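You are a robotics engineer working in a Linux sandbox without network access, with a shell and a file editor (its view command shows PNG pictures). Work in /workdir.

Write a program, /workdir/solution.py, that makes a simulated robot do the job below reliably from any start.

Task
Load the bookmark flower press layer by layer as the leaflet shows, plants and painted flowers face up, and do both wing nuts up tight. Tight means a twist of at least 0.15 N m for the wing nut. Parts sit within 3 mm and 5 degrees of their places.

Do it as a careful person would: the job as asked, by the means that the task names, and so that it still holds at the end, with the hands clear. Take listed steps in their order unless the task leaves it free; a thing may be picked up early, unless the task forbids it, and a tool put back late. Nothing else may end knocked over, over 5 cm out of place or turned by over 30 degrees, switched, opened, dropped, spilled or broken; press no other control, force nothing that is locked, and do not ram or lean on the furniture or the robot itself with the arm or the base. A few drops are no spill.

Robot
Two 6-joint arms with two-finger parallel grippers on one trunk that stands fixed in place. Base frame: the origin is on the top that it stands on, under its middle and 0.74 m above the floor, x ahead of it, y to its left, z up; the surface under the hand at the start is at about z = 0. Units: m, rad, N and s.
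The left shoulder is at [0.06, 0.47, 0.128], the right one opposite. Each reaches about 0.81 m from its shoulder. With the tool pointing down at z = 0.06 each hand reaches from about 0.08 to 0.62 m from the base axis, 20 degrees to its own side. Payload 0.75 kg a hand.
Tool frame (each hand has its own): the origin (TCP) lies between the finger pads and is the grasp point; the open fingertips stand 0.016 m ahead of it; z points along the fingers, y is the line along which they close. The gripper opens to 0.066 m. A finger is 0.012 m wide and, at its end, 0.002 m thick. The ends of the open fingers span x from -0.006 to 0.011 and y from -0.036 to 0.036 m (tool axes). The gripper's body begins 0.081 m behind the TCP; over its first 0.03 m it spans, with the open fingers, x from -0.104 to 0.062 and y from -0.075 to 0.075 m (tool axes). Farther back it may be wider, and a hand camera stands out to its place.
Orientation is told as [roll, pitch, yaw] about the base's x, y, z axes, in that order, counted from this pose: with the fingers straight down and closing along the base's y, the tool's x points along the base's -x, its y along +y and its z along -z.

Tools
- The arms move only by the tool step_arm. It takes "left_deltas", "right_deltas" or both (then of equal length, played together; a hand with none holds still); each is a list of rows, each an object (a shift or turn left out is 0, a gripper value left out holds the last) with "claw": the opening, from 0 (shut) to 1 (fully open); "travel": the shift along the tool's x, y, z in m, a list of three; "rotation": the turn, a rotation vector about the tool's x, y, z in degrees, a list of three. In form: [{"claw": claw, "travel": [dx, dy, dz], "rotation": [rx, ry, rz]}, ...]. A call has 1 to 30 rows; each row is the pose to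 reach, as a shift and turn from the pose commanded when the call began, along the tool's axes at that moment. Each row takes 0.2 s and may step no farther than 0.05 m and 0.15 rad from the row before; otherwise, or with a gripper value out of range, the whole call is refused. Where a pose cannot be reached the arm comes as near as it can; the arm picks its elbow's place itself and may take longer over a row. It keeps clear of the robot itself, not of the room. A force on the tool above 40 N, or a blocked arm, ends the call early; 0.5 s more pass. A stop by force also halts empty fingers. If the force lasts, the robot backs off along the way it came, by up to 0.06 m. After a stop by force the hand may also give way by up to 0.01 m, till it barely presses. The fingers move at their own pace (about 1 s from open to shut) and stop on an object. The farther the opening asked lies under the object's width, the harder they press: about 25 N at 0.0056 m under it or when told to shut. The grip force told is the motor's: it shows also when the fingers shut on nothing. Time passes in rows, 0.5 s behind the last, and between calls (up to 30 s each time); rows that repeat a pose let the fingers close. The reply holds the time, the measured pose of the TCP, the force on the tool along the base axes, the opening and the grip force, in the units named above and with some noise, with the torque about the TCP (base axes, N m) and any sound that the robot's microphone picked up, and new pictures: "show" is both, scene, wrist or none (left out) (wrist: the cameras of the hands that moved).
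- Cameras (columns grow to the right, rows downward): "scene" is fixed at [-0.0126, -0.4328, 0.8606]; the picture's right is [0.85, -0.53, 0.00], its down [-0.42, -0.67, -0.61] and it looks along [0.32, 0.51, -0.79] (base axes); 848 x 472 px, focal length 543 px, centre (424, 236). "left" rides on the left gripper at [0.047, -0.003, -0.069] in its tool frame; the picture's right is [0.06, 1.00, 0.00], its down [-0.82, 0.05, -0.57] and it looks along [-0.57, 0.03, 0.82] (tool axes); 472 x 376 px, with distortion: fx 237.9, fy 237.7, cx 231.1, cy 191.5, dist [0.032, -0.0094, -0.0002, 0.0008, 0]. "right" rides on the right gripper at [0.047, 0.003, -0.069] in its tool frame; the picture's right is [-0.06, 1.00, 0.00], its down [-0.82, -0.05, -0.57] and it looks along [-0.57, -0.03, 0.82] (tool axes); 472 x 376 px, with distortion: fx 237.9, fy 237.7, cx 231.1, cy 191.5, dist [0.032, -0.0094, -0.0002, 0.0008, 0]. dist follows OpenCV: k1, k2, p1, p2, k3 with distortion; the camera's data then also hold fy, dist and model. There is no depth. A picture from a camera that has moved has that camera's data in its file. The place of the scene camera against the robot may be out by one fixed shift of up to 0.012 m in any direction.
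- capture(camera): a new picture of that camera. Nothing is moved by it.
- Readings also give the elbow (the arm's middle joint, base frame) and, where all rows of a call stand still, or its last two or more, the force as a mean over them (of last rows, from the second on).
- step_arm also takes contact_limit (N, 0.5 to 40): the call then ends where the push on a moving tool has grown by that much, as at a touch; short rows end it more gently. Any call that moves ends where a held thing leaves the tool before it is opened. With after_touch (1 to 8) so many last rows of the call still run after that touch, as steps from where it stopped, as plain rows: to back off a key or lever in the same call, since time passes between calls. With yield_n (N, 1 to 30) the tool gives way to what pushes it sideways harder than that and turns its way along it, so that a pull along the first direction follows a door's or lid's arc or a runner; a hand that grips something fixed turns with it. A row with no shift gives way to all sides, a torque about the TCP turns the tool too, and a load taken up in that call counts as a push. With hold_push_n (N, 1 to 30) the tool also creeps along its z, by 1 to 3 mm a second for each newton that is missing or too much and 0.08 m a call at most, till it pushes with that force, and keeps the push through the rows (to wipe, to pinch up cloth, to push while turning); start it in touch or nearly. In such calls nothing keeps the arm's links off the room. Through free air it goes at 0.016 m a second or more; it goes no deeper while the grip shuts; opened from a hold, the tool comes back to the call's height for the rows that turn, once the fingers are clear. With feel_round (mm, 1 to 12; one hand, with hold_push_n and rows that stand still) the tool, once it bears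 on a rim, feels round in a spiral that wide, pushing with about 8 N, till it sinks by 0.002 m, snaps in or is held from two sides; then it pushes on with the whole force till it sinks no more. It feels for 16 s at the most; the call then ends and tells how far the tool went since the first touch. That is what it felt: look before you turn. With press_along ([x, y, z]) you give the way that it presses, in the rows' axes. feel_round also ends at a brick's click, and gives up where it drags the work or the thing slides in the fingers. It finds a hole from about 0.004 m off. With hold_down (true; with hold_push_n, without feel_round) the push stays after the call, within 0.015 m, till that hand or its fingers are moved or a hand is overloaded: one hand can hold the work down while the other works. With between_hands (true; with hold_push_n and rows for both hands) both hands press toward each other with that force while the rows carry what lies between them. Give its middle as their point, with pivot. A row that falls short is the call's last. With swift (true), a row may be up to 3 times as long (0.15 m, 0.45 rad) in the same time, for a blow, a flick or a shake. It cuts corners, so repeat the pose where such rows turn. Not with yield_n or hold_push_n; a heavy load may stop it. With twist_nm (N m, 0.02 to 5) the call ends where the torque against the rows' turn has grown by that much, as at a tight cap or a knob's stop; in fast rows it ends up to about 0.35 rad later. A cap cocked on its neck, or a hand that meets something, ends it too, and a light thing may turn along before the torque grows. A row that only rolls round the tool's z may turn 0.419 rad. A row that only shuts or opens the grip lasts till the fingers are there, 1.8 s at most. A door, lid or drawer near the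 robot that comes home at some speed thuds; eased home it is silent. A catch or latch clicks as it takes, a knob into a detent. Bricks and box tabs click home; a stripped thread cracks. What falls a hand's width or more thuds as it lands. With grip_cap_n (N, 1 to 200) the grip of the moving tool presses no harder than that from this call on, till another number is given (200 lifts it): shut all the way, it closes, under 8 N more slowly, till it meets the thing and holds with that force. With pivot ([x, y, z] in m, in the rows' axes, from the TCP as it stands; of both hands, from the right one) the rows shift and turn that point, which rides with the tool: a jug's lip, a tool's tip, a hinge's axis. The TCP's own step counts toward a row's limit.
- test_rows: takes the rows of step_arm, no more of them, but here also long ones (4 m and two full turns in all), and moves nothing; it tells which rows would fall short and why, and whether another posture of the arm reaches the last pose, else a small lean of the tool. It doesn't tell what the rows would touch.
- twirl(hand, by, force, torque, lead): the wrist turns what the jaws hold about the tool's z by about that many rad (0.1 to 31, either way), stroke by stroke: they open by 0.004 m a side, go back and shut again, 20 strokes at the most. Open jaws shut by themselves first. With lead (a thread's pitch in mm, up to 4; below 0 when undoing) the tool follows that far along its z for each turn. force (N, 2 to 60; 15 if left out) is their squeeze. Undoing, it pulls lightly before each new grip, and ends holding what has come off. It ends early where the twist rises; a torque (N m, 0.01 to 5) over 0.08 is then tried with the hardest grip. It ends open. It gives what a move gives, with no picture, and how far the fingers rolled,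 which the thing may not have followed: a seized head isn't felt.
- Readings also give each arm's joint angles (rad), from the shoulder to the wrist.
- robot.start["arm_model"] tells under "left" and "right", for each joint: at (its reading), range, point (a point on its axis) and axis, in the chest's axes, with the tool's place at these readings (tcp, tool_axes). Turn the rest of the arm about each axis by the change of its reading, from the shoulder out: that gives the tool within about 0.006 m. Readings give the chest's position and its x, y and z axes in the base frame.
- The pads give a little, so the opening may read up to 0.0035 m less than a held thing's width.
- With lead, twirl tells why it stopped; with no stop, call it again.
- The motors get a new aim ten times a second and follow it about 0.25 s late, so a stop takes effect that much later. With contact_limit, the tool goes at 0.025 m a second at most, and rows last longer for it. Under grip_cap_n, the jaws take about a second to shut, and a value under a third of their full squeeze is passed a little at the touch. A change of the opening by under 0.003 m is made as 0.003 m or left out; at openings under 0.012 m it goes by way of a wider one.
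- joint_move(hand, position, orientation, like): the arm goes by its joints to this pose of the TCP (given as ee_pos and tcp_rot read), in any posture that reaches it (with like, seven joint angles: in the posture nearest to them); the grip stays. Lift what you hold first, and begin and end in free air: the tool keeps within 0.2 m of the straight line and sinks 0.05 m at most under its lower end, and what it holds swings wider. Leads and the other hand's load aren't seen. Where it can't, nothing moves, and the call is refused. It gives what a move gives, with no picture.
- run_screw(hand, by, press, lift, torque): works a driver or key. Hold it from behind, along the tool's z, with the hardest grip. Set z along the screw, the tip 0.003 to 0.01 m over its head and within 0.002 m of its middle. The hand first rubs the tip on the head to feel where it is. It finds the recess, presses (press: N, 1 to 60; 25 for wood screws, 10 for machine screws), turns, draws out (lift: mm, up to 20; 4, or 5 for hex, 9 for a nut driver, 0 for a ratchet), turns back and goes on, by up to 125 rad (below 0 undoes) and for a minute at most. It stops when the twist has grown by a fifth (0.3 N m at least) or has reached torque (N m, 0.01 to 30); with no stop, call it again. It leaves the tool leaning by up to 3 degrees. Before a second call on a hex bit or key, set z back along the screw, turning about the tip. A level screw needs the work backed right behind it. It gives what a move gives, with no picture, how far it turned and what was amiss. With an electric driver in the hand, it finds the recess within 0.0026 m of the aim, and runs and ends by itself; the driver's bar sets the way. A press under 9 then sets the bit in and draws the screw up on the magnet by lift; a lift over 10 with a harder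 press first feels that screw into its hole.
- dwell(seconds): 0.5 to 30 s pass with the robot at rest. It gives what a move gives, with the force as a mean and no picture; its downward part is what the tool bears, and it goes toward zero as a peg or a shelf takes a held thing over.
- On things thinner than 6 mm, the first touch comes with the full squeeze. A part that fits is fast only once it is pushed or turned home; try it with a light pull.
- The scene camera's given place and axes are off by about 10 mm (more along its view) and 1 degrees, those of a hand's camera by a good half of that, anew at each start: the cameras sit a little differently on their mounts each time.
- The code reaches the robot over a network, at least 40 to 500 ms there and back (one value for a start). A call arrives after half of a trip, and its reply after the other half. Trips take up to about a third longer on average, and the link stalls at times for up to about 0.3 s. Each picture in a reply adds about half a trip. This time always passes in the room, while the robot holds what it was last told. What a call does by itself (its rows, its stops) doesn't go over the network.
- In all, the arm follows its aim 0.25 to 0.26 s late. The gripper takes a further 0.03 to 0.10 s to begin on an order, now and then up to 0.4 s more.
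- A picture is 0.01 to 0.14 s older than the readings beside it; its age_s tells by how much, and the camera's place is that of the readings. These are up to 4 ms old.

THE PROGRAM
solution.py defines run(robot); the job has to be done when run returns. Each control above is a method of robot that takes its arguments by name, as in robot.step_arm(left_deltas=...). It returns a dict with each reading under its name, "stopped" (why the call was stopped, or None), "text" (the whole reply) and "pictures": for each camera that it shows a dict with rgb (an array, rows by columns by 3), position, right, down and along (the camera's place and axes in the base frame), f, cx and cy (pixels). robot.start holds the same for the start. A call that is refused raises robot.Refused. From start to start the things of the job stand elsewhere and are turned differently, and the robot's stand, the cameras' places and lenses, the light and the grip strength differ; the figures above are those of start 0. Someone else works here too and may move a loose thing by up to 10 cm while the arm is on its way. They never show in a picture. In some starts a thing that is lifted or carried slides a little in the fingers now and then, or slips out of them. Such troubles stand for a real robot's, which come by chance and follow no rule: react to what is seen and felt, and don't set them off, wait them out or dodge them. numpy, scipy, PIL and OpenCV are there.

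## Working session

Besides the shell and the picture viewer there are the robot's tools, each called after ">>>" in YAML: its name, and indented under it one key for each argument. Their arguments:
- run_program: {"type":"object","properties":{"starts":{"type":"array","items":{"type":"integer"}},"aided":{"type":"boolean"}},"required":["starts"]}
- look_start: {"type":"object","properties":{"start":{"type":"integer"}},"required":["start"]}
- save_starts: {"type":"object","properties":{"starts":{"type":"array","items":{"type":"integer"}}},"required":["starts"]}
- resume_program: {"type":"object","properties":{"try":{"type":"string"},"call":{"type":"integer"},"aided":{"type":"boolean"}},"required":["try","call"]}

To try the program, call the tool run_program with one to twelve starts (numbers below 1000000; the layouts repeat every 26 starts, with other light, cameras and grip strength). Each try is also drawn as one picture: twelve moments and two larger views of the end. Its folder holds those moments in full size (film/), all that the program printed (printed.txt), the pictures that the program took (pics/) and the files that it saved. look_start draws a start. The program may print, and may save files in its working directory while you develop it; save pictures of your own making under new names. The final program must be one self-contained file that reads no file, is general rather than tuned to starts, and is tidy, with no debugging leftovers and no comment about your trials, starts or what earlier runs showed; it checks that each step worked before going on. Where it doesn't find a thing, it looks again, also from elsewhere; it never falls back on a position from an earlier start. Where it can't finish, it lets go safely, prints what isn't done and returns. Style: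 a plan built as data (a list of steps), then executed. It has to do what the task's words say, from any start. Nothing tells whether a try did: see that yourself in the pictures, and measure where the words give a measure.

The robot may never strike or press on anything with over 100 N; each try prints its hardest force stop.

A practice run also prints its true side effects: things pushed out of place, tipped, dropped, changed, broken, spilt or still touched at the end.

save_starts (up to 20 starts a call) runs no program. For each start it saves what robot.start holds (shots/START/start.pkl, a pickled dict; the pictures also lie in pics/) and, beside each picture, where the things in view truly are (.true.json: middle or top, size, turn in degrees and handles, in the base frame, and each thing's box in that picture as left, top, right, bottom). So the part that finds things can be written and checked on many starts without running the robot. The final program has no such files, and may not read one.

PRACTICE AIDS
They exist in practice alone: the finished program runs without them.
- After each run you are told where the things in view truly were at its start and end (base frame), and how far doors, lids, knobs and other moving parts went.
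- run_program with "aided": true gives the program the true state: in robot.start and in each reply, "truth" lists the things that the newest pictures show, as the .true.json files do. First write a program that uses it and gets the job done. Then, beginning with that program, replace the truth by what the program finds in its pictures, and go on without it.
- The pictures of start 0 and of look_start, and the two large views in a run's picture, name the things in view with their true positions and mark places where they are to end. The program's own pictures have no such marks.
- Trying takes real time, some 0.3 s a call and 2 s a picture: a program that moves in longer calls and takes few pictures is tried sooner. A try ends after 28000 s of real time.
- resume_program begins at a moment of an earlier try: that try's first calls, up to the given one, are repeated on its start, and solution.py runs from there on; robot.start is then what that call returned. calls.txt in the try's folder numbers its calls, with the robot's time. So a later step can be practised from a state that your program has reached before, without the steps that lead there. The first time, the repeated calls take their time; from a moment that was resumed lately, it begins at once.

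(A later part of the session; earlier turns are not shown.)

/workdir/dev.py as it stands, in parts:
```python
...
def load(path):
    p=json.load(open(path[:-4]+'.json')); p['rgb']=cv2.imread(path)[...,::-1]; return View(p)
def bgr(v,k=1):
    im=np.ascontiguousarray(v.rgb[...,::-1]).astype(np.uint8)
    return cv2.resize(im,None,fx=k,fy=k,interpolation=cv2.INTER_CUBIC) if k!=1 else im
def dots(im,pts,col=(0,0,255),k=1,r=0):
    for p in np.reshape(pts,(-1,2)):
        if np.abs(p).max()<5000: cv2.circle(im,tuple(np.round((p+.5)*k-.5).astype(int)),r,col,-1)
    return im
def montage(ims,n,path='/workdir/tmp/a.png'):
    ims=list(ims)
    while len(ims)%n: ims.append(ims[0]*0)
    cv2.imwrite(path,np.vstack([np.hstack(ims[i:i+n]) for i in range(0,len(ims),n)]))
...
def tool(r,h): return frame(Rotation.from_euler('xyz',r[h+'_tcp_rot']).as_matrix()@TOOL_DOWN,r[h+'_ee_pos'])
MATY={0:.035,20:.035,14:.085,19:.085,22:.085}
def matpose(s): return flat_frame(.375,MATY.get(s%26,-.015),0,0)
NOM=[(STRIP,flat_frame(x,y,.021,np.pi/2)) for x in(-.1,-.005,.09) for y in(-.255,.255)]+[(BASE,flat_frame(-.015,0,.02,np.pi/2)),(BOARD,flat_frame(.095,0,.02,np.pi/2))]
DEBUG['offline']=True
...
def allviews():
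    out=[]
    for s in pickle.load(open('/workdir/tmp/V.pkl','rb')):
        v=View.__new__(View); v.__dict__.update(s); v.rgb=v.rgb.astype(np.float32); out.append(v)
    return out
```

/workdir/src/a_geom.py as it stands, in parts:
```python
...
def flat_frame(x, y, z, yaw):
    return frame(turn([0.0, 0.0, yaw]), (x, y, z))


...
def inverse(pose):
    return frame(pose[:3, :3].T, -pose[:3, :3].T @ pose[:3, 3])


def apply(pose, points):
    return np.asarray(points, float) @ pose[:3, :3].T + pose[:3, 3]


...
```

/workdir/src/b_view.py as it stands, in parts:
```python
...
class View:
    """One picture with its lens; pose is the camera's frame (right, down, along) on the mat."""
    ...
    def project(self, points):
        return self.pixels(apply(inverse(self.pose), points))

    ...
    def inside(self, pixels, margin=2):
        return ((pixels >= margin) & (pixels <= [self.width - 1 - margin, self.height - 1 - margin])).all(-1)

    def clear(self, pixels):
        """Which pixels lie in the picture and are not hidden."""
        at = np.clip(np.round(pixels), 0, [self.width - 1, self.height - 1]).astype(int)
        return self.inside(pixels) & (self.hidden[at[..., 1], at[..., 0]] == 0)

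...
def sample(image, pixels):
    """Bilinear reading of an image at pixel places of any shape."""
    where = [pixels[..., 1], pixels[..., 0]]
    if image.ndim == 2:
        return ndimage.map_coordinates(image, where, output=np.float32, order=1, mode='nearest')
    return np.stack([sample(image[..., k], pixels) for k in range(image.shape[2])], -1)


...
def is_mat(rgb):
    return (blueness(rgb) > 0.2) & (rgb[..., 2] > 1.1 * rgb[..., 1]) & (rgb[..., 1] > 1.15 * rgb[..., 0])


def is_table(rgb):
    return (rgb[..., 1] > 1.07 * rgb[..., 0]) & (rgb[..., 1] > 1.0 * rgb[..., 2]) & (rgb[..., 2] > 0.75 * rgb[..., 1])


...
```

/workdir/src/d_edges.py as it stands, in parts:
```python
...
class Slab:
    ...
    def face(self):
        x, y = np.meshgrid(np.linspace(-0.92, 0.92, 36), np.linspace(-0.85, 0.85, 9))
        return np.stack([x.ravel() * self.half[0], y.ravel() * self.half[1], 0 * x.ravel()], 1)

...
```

View /workdir/tmp/a.png

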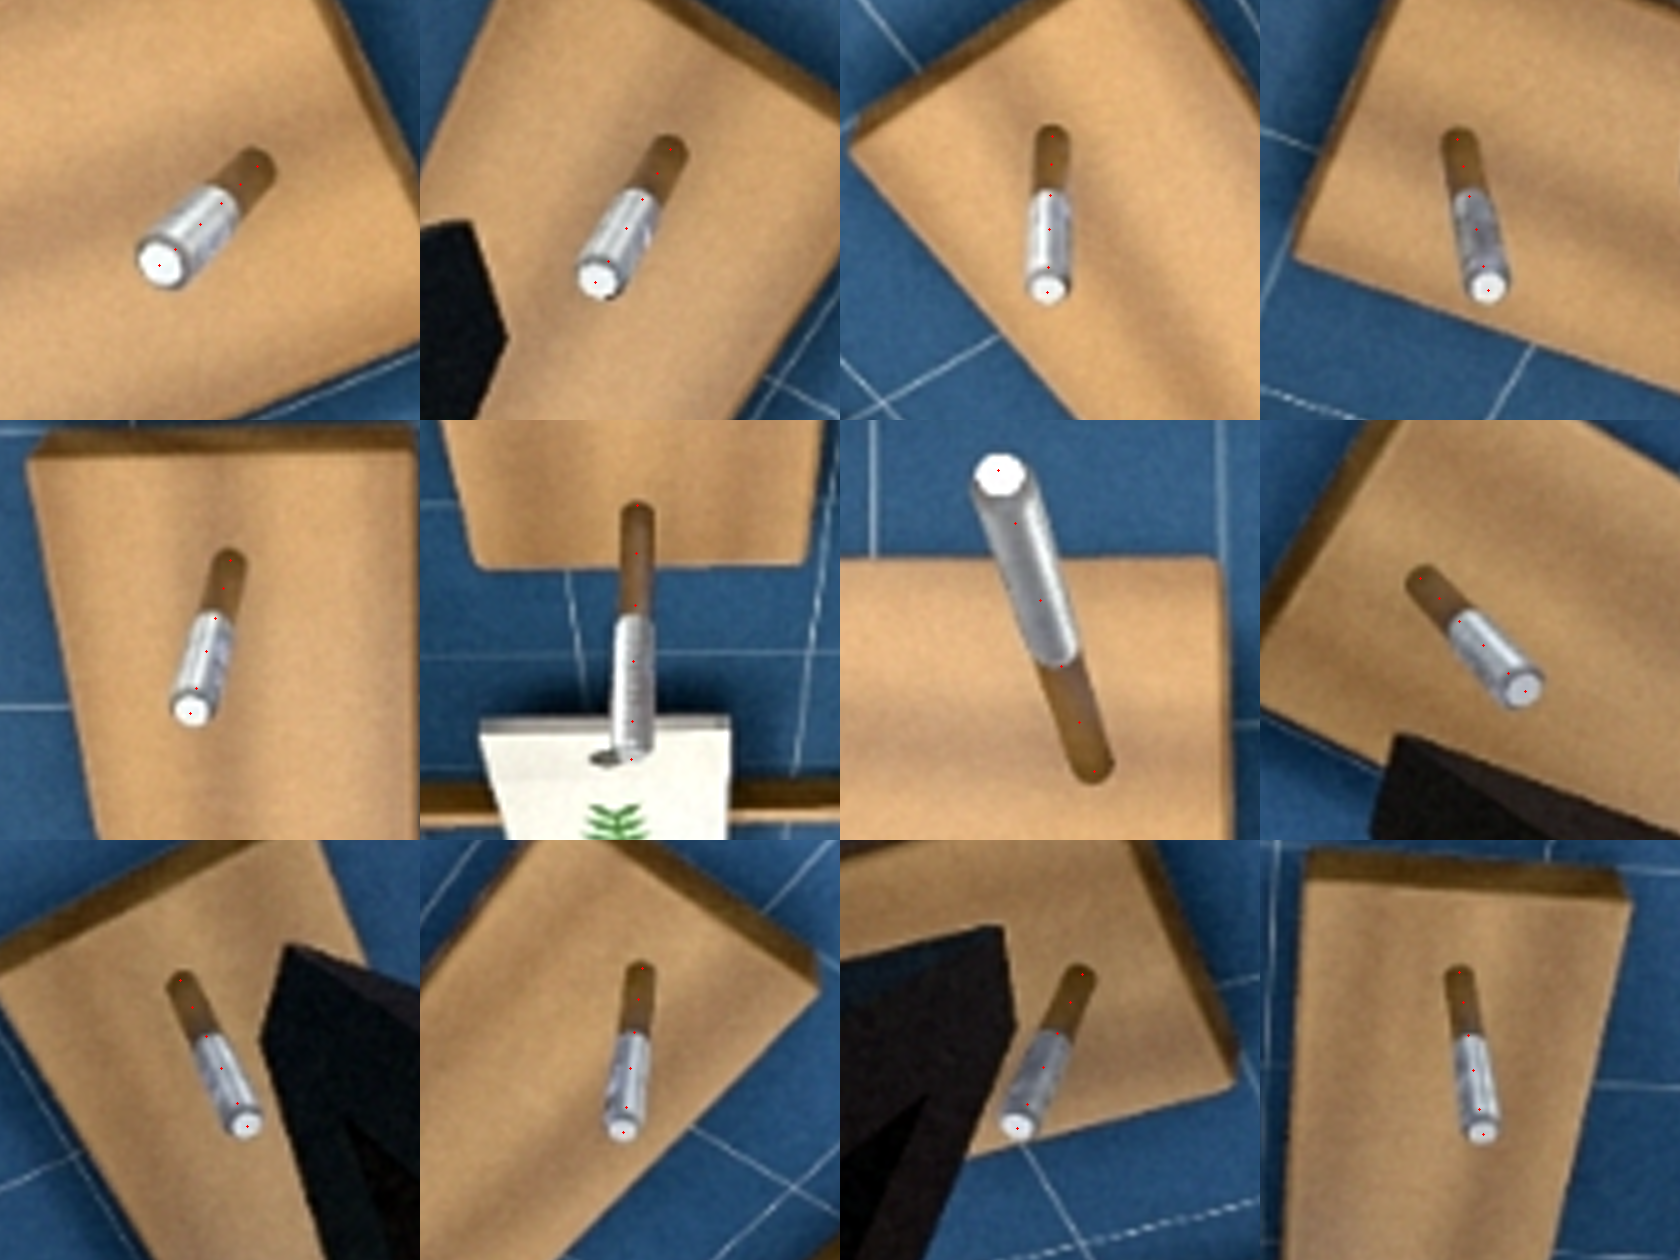

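```bash
cd /workdir && cat > t.py <<'E'
from dev import *
ims=[]
for s in range(26):
    T={}
    for f in glob.glob(f'shots/{s}/pics/*.true.json'):
        for t in json.load(open(f))['things']: T[(t['name'],tuple(t['centre']))]=t
    my=MATY.get(s,-.015)
    b=[t for t in T.values() if 'top board' in t['name']]
    out=''
    if b and (abs(b[0]['centre'][0]-.47)>.001 or abs(b[0]['centre'][1]-my)>.001):
        b=b[0]; P=flat_frame(b['centre'][0]-.375,b['centre'][1]-my,0,np.radians(b['yaw']))
        e=apply(P,[[u,-.029,0] for u in(-.1,-.06,0,.06,.1)])
        out='board %s yaw %s edge gap %s'%(P[:2,3],b['yaw'],[(round(p[1]*1e3),round((p[0]-.014)*1e3)) for p in e])
    print(s,my,[(t['centre'],t['yaw'],t['tilt']) for t in T.values() if 'nut' in t['name']],out)
    names=sorted(set(t['name'] for t in T.values())-{'corrugated card','pansy sheet','pink blotter','fern sheet','painted top board','washer','wing nut','press base','blue project board','leaflet'})
    if names: print('     ',[(t['name'],t['centre']) for t in T.values() if t['name'] in names])
st=pickle.load(open('shots/3/start.pkl','rb')); print(st['arm_model']['right']['range'])
E
python t.py
```

```text
0 0.035 [([0.28, 0.118, 0.015], -43.0, 90), ([0.139, -0.1, 0.007], -124.0, 90)] 
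      [('coloured pencil', [0.631, 0.511, 0.09])]
1 -0.015 [([0.207, 0.109, 0.009], -148.0, 117), ([0.215, -0.049, 0.015], -152.0, 90)] 
      [('coloured pencil', [0.631, 0.461, 0.09]), ('coloured pencil', [0.663, 0.447, 0.084])]
2 -0.015 [([0.232, 0.047, 0.015], -11.0, 90), ([0.21, -0.062, 0.007], 136.0, 85)] board [ 0.066 -0.045] yaw 94.0 edge gap [(-143, 88), (-103, 85), (-43, 81), (17, 77), (57, 74)]
      [('coloured pencil', [0.631, 0.461, 0.09]), ('coloured pencil', [0.663, 0.447, 0.084])]
3 -0.015 [([0.222, 0.057, 0.013], 99.0, 118), ([0.222, -0.113, 0.015], -17.0, 90)] 
4 -0.015 [([0.2, 0.102, 0.007], -43.0, 90), ([0.212, -0.144, 0.007], 116.0, 85)] 
      [('coloured pencil', [0.631, 0.461, 0.09]), ('coloured pencil', [0.663, 0.447, 0.084])]
5 -0.015 [([0.222, 0.06, 0.015], -39.0, 90), ([0.238, -0.147, 0.015], -8.0, 90)] board [0.086 0.012] yaw -72.0 edge gap [(98, 14), (60, 26), (3, 44), (-54, 63), (-92, 75)]
      [('coloured pencil', [0.631, 0.461, 0.09]), ('coloured pencil', [0.663, 0.447, 0.084])]
6 -0.015 [([0.225, 0.086, 0.015], 177.0, 90), ([0.165, -0.134, 0.007], 46.0, 90)] 
7 -0.015 [([0.225, 0.075, 0.015], 16.0, 90), ([0.249, -0.144, 0.015], -153.0, 90)] board [0.068 0.028] yaw 88.0 edge gap [(-73, 79), (-33, 81), (27, 83), (87, 85), (127, 86)]
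8 -0.015 [([0.129, 0.147, 0.007], 3.0, 90), ([0.158, -0.125, 0.007], 58.0, 90)] board [0.111 0.019] yaw 92.0 edge gap [(-80, 129), (-40, 128), (20, 126), (80, 124), (120, 122)]
9 -0.015 [([0.203, 0.048, 0.009], 80.0, 0), ([0.141, -0.143, 0.007], 48.0, 90)] 
10 -0.015 [([0.216, 0.067, 0.015], -175.0, 90), ([0.275, -0.081, 0.015], -151.0, 90)] 
11 -0.015 [([0.201, 0.046, 0.007], -88.0, 90), ([0.217, -0.217, 0.015], -62.0, 90)] 
      [('coloured pencil', [0.631, 0.461, 0.09]), ('coloured pencil', [0.663, 0.447, 0.084])]
12 -0.015 [([0.213, 0.017, 0.011], -1.0, 135), ([0.218, -0.19, 0.015], 86.0, 90)] 
      [('coloured pencil', [0.663, 0.447, 0.084]), ('pencil pot', [0.655, 0.47, 0.05])]
13 -0.015 [([0.275, 0.11, 0.015], 16.0, 90), ([0.266, -0.125, 0.015], 165.0, 90)] board [ 0.092 -0.041] yaw 98.0 edge gap [(-136, 121), (-96, 115), (-37, 107), (22, 98), (62, 93)]
      [('coloured pencil', [0.631, 0.461, 0.09]), ('coloured pencil', [0.663, 0.447, 0.084])]
14 0.085 [([0.217, 0.101, 0.015], -177.0, 90), ([0.229, -0.044, 0.015], -118.0, 90)] 
      [('pink t-shirt', [0.311, -0.457, 0.032]), ('coloured pencil', [0.631, 0.561, 0.09]), ('coloured pencil', [0.663, 0.547, 0.084]), ('coloured pencil', [0.648, 0.59, 0.073]), ('pencil pot', [0.655, 0.57, 0.05])]
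15 -0.015 [([0.209, 0.033, 0.011], -2.0, 91), ([0.281, -0.134, 0.015], -55.0, 90)] 
      [('coloured pencil', [0.631, 0.461, 0.09]), ('coloured pencil', [0.663, 0.447, 0.084])]
16 -0.015 [([0.198, 0.073, 0.007], -123.0, 90), ([0.309, -0.145, 0.015], -169.0, 90)] 
17 -0.015 [([0.283, 0.059, 0.015], -50.0, 90), ([0.205, -0.174, 0.007], -46.0, 100)] 
18 -0.015 [([0.294, 0.049, 0.015], 175.0, 90), ([0.195, -0.079, 0.007], 10.0, 90)] 
19 0.085 [([0.236, 0.214, 0.015], -54.0, 90), ([0.077, 0.07, 0.007], 103.0, 90)] 
      [('pink t-shirt', [0.311, -0.457, 0.032]), ('coloured pencil', [0.631, 0.561, 0.09]), ('coloured pencil', [0.663, 0.547, 0.084]), ('coloured pencil', [0.648, 0.59, 0.073]), ('coloured pencil', [0.677, 0.578, 0.078])]
20 0.035 [([0.298, 0.161, 0.015], 136.0, 90), ([0.211, -0.069, 0.011], -9.0, 131)] 
      [('coloured pencil', [0.631, 0.511, 0.09]), ('coloured pencil', [0.663, 0.497, 0.084])]
21 -0.015 [([0.205, 0.016, 0.009], 132.0, 9), ([0.202, -0.157, 0.009], 83.0, 0)] board [ 0.083 -0.041] yaw -85.0 edge gap [(56, 31), (16, 35), (-44, 40), (-103, 45), (-143, 49)]
22 0.085 [([0.273, 0.162, 0.015], 149.0, 90), ([0.26, -0.039, 0.015], 165.0, 90)] board [0.104 0.041] yaw 82.0 edge gap [(-62, 105), (-22, 110), (37, 119), (96, 127), (136, 133)]
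      [('pink t-shirt', [0.311, -0.457, 0.032]), ('coloured pencil', [0.631, 0.561, 0.09])]
23 -0.015 [([0.207, 0.09, 0.007], -174.0, 91), ([0.293, -0.076, 0.015], -91.0, 90)] 
24 -0.015 [([0.208, 0.087, 0.007], 46.0, 87), ([0.264, -0.138, 0.015], -132.0, 90)] 
      [('coloured pencil', [0.663, 0.447, 0.084]), ('pencil pot', [0.655, 0.47, 0.05])]
25 -0.015 [([0.301, 0.07, 0.015], 83.0, 90), ([0.199, -0.156, 0.007], -85.0, 90)] 
[[-3.05433, 3.05433], [-1.81514, 1.22173], [0.0, 0.0], [0.03491, 3.10669], [-3.05433, 3.05433], [-1.8326, 2.19911], [-3.05433, 3.05433]]
```

```bash
cd /workdir && cat > t.py <<'E'
from dev import *
V=allviews(); ims=[]; L=[]
for v in V:
    s=v.tag[0]; T={}
    for f in glob.glob(f'shots/{s}/pics/*.true.json'):
        for t in json.load(open(f))['things']:
            if 'nut' in t['name']: T[tuple(t['centre'])]=t
    for t in T.values():
        c=apply(inverse(matpose(s)),t['centre']); px=v.project(c)
        if v.clear(px[None])[0] and v.inside(px,32): L.append((apply(inverse(v.pose),c)[2],v,px,t))
L.sort(key=lambda a:a[0])
for d,v,px,t in [l for l in L if l[0]>0][:20]:
    k=6; x,y=np.round(px).astype(int); im=bgr(v,k)[(y-30)*k:(y+30)*k,(x-30)*k:(x+30)*k].copy()
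    cv2.putText(im,'%s d%.2f y%d t%d'%(v.tag[0],d,t['yaw'],t['tilt']),(5,20),0,.6,(255,255,255),1); ims.append(im)
montage(ims,5)
E
python t.py
```

```text
(no output)
```

View /workdir/tmp/a.png

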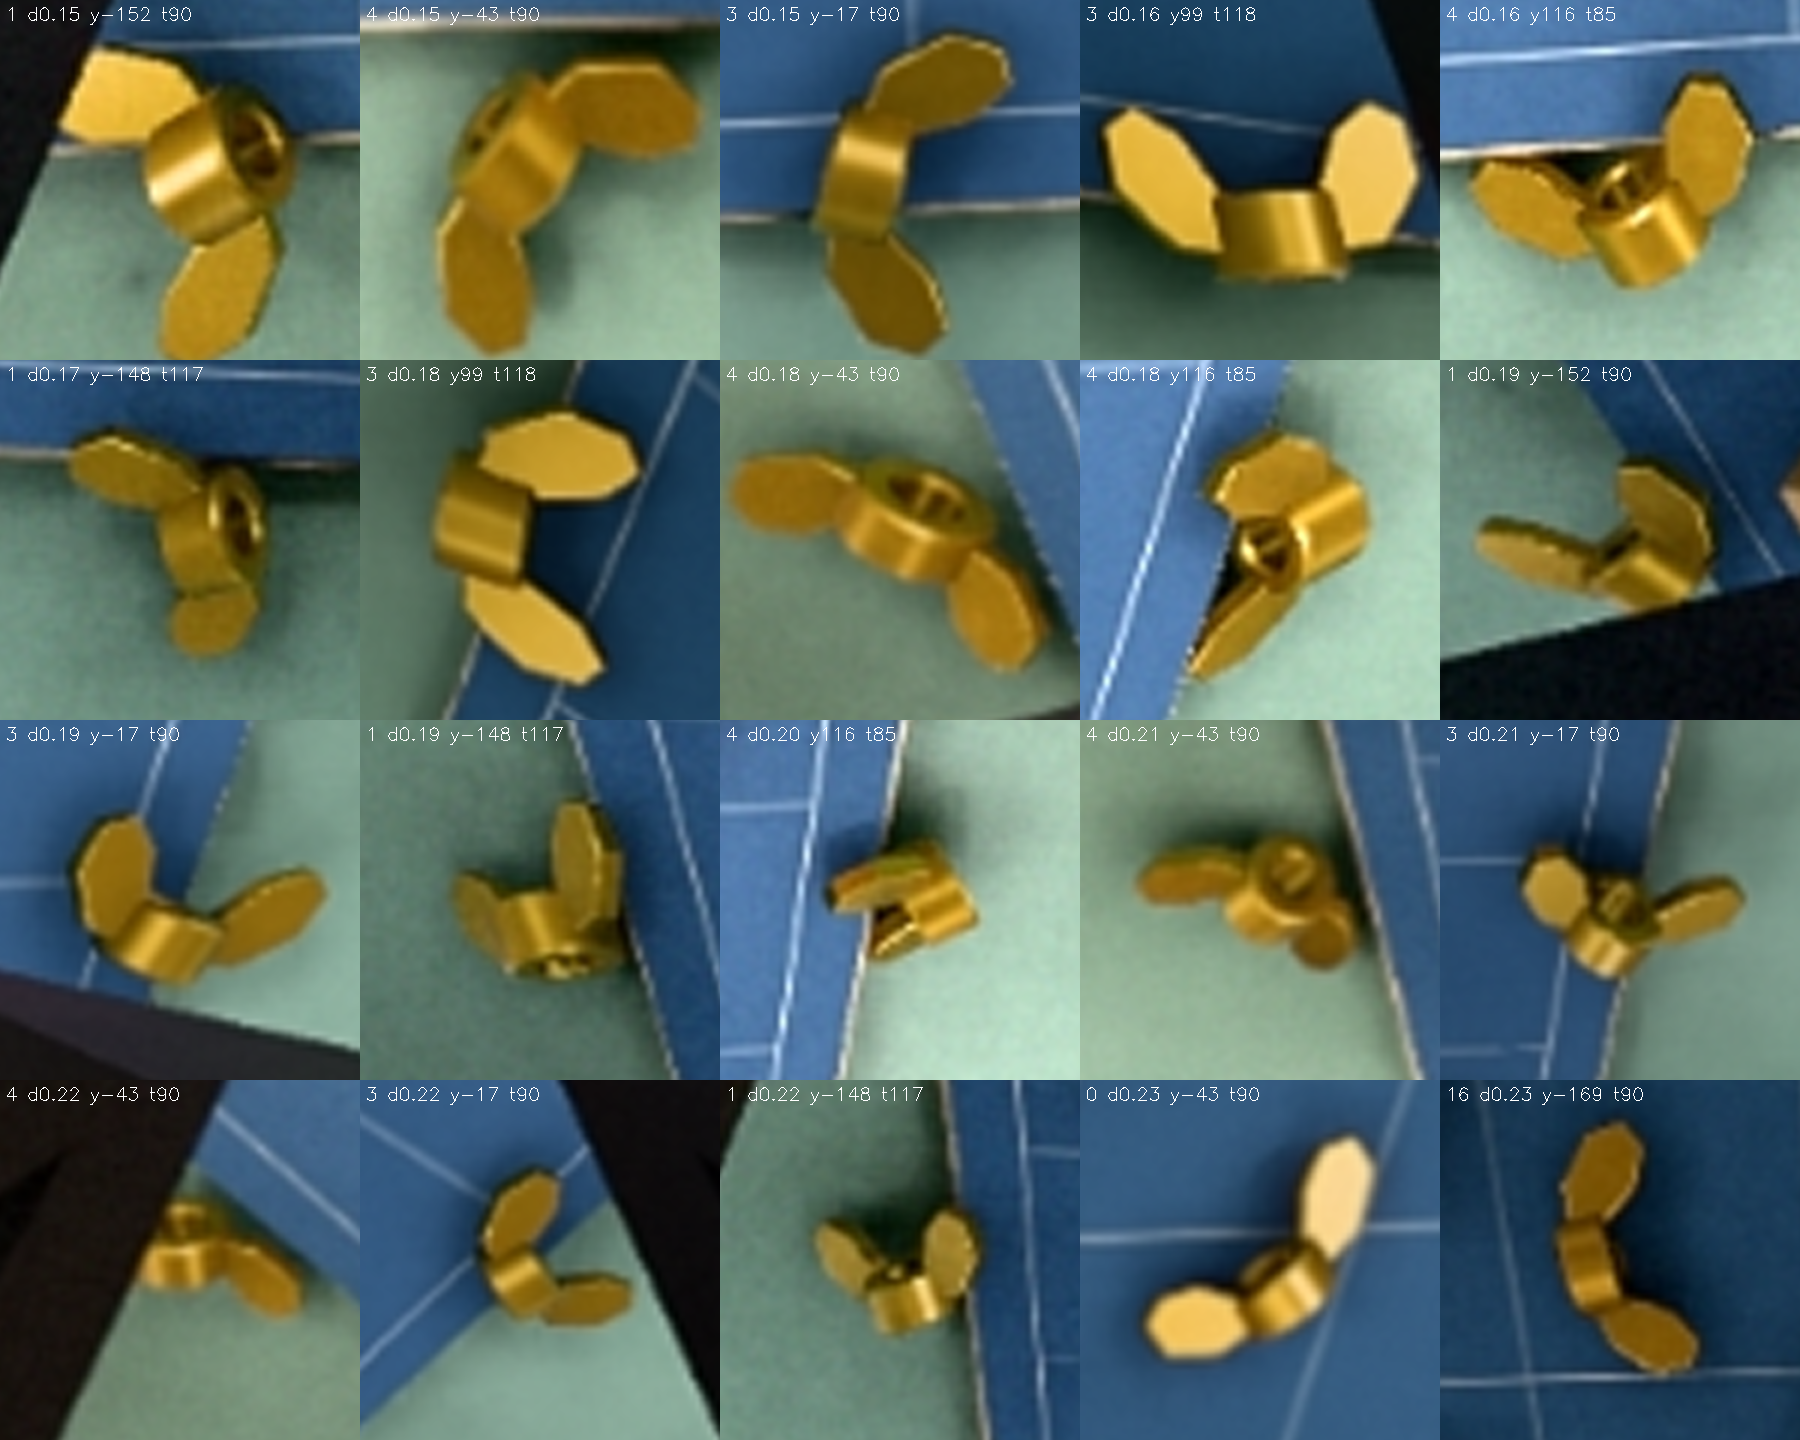

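```bash
cd /workdir && cat > t.py <<'E'
from dev import *
ims=[]
for s in (3,7,12,16,20,9):
    st=pickle.load(open(f'shots/{s}/start.pkl','rb')); v=View(st['pictures']['scene'])
    for h in ('left','right'):
        T=tool(st,h); px=v.project(apply(T,[0,0,-.07]))
        if not v.inside(px,80): continue
        k=3; g=((v.rgb/255)**.5*255); v2=View(st['pictures']['scene']); v2.rgb=g; im=bgr(v2,k)
        for z in (-.081,-.111):
            P=v.project(apply(T,[[x,y,z] for x,y in((-.104,-.075),(-.104,.075),(.062,.075),(.062,-.075))]))
            cv2.polylines(im,[np.round(P*k).astype(np.int32)],True,(0,0,255),1)
        dots(im,v.project(apply(T,[[0,0,0],[.047,0,-.069]])),(0,255,0),k,3)
        im=cv2.copyMakeBorder(im,400,400,400,400,0)
        x,y=np.round(px*k).astype(int)+400; ims.append(im[y-300:y+300,x-300:x+300])
montage(ims[:6],3)
E
python t.py
```

```text
(no output)
```

View /workdir/tmp/a.png

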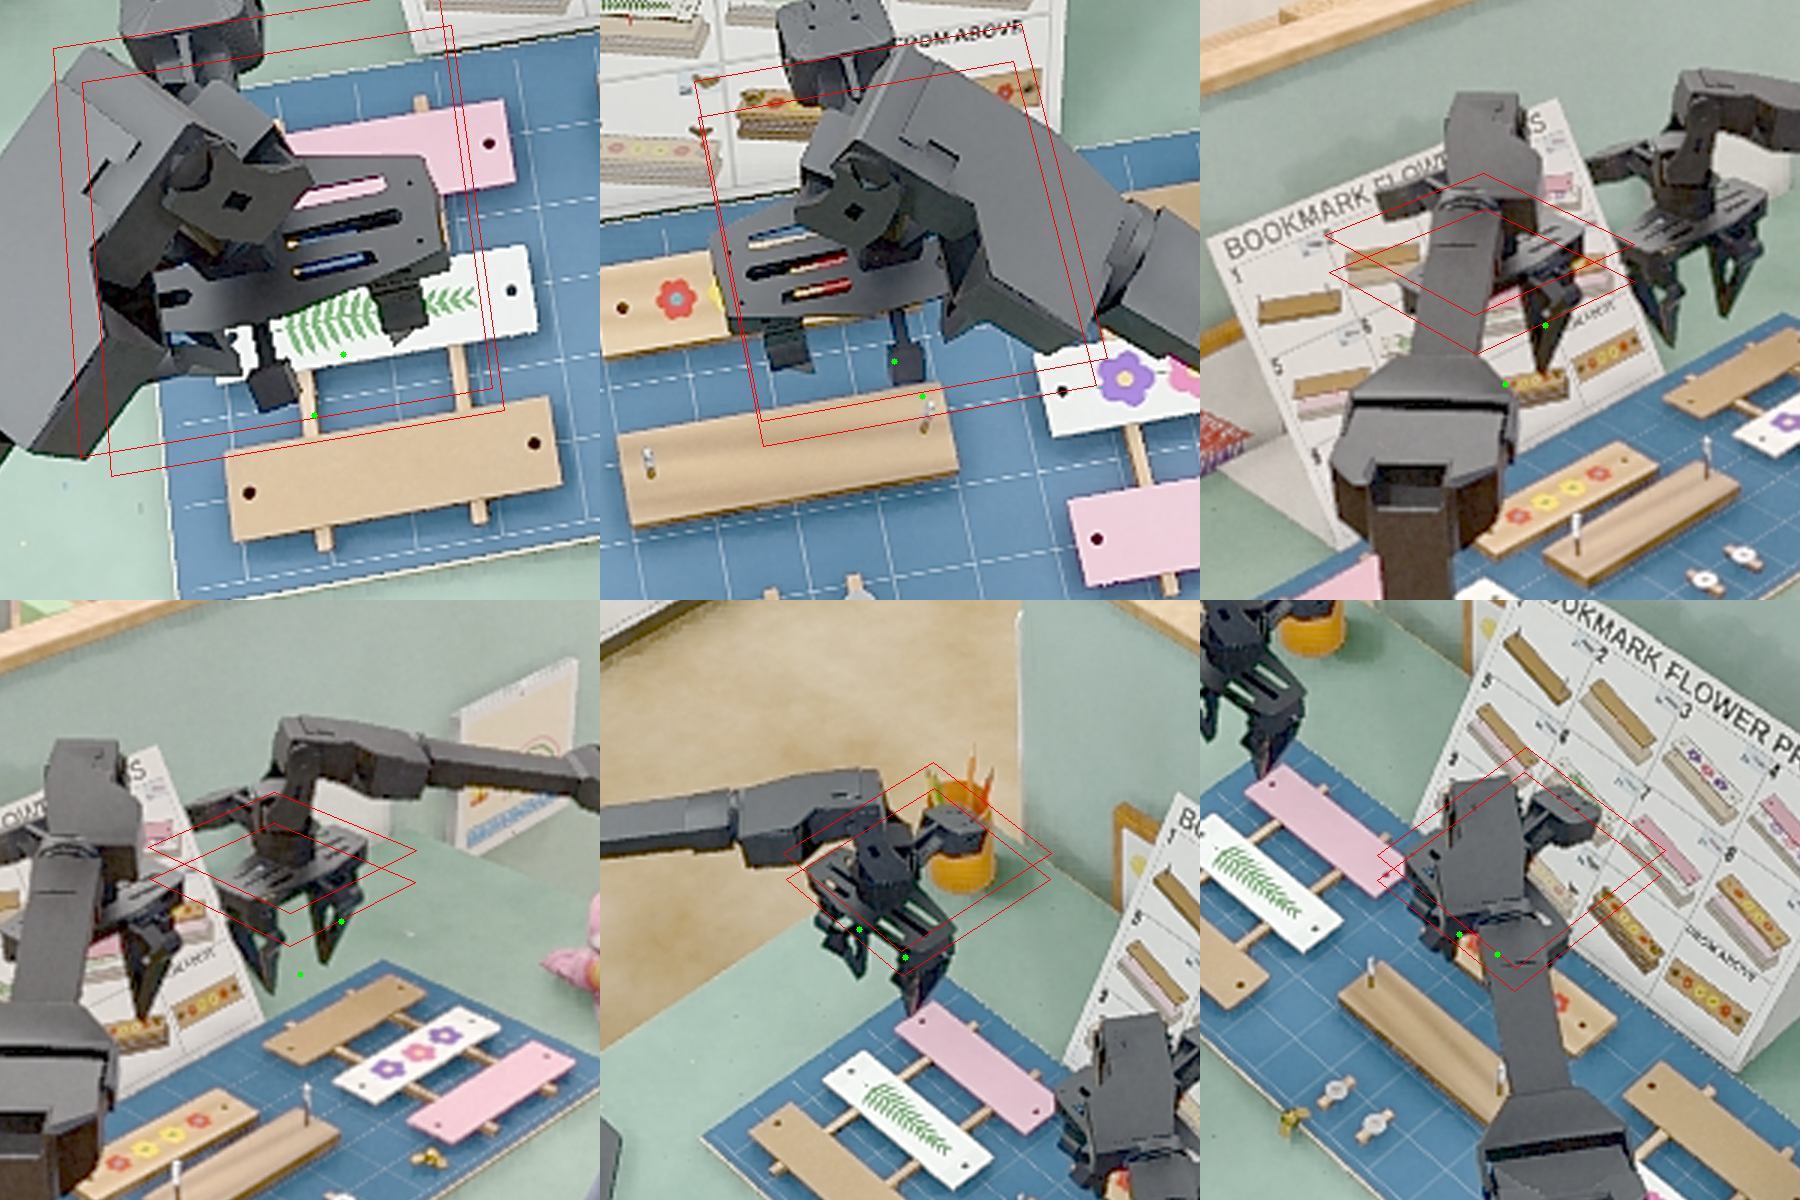

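```bash
cd /workdir && sed -i 's/(BASE,flat_frame(-.015,0,.02,np.pi\/2))/(BASE,flat_frame(-.015,0,.022,np.pi\/2))/' dev.py && cat > t.py <<'E'
from dev import *
V=allviews()
names=['blotter','card','pansy','fern','card','blotter','base','board']
S={}
for v in V:
    s=v.tag[0]
    hsv=cv2.cvtColor(v.rgb/255,cv2.COLOR_RGB2HSV)
    for nm,(slab,P) in zip(names,NOM):
        if nm=='board' and s in(2,5,7,8,13,21,22): continue
        f=apply(P,slab.face()); px=v.project(f); ok=v.clear(px)&(apply(inverse(v.pose),f)[:,2]>.05)
        if ok.mean()>.6:
            c=sample(v.rgb,px[ok]); m=np.median(c,0)
            if m.max()>60: S.setdefault(nm,[]).append(cv2.cvtColor(m[None,None]/255,cv2.COLOR_RGB2HSV)[0,0])
    for nm,m in (('mat',is_mat(v.rgb)),('table',is_table(v.rgb))):
        m=m&(v.hidden==0)
        if m.sum()>2000: S.setdefault(nm,[]).append(cv2.cvtColor(np.median(v.rgb[m],0)[None,None]/255,cv2.COLOR_RGB2HSV)[0,0])
    for y in(-.025,.025):
        a=np.linspace(0,6.28,12); f=np.stack([-.115+.007*np.cos(a),y+.007*np.sin(a),0*a+.019],1); px=v.project(f)
        if v.clear(px).all(): S.setdefault('washer',[]).append(cv2.cvtColor(np.median(sample(v.rgb,px),0)[None,None]/255,cv2.COLOR_RGB2HSV)[0,0])
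for k,a in S.items():
    a=np.array(a); print(k,len(a),*[np.percentile(a[:,i],[0,5,50,95,100]).round(2) for i in range(3)])
E
python t.py
```

```text
base 74 [24.09 28.04 30.77 32.42 33.27] [0.4  0.41 0.46 0.59 0.66] [0.47 0.51 0.67 0.91 0.95]
mat 101 [204.78 206.94 209.63 211.58 212.59] [0.5  0.51 0.62 0.72 0.74] [0.27 0.35 0.46 0.6  0.63]
table 92 [ 91.58 111.53 140.75 156.53 165.41] [0.11 0.16 0.2  0.24 0.26] [0.34 0.39 0.6  0.78 0.93]
washer 85 [  6.35  17.7  214.2  270.32 353.47] [0.   0.   0.05 0.14 0.7 ] [0.36 0.4  0.59 1.   1.  ]
card 42 [ 29.31  29.95  32.51  34.31 207.51] [0.39 0.4  0.46 0.52 0.61] [0.4  0.54 0.76 0.94 1.  ]
fern 40 [ 35.67  37.99  78.3  203.33 210.81] [0.   0.   0.04 0.14 0.64] [0.38 0.74 0.95 1.   1.  ]
blotter 52 [206.97 324.44 342.62 353.45 357.89] [0.2  0.2  0.26 0.32 0.67] [0.38 0.7  0.87 1.   1.  ]
board 32 [30.65 31.01 33.28 35.38 36.4 ] [0.43 0.44 0.49 0.55 0.59] [0.57 0.6  0.75 0.96 0.99]
pansy 29 [ 19.96  25.2   96.18 337.07 355.74] [0.   0.   0.04 0.2  0.32] [0.77 0.79 0.9  0.99 1.  ]
```

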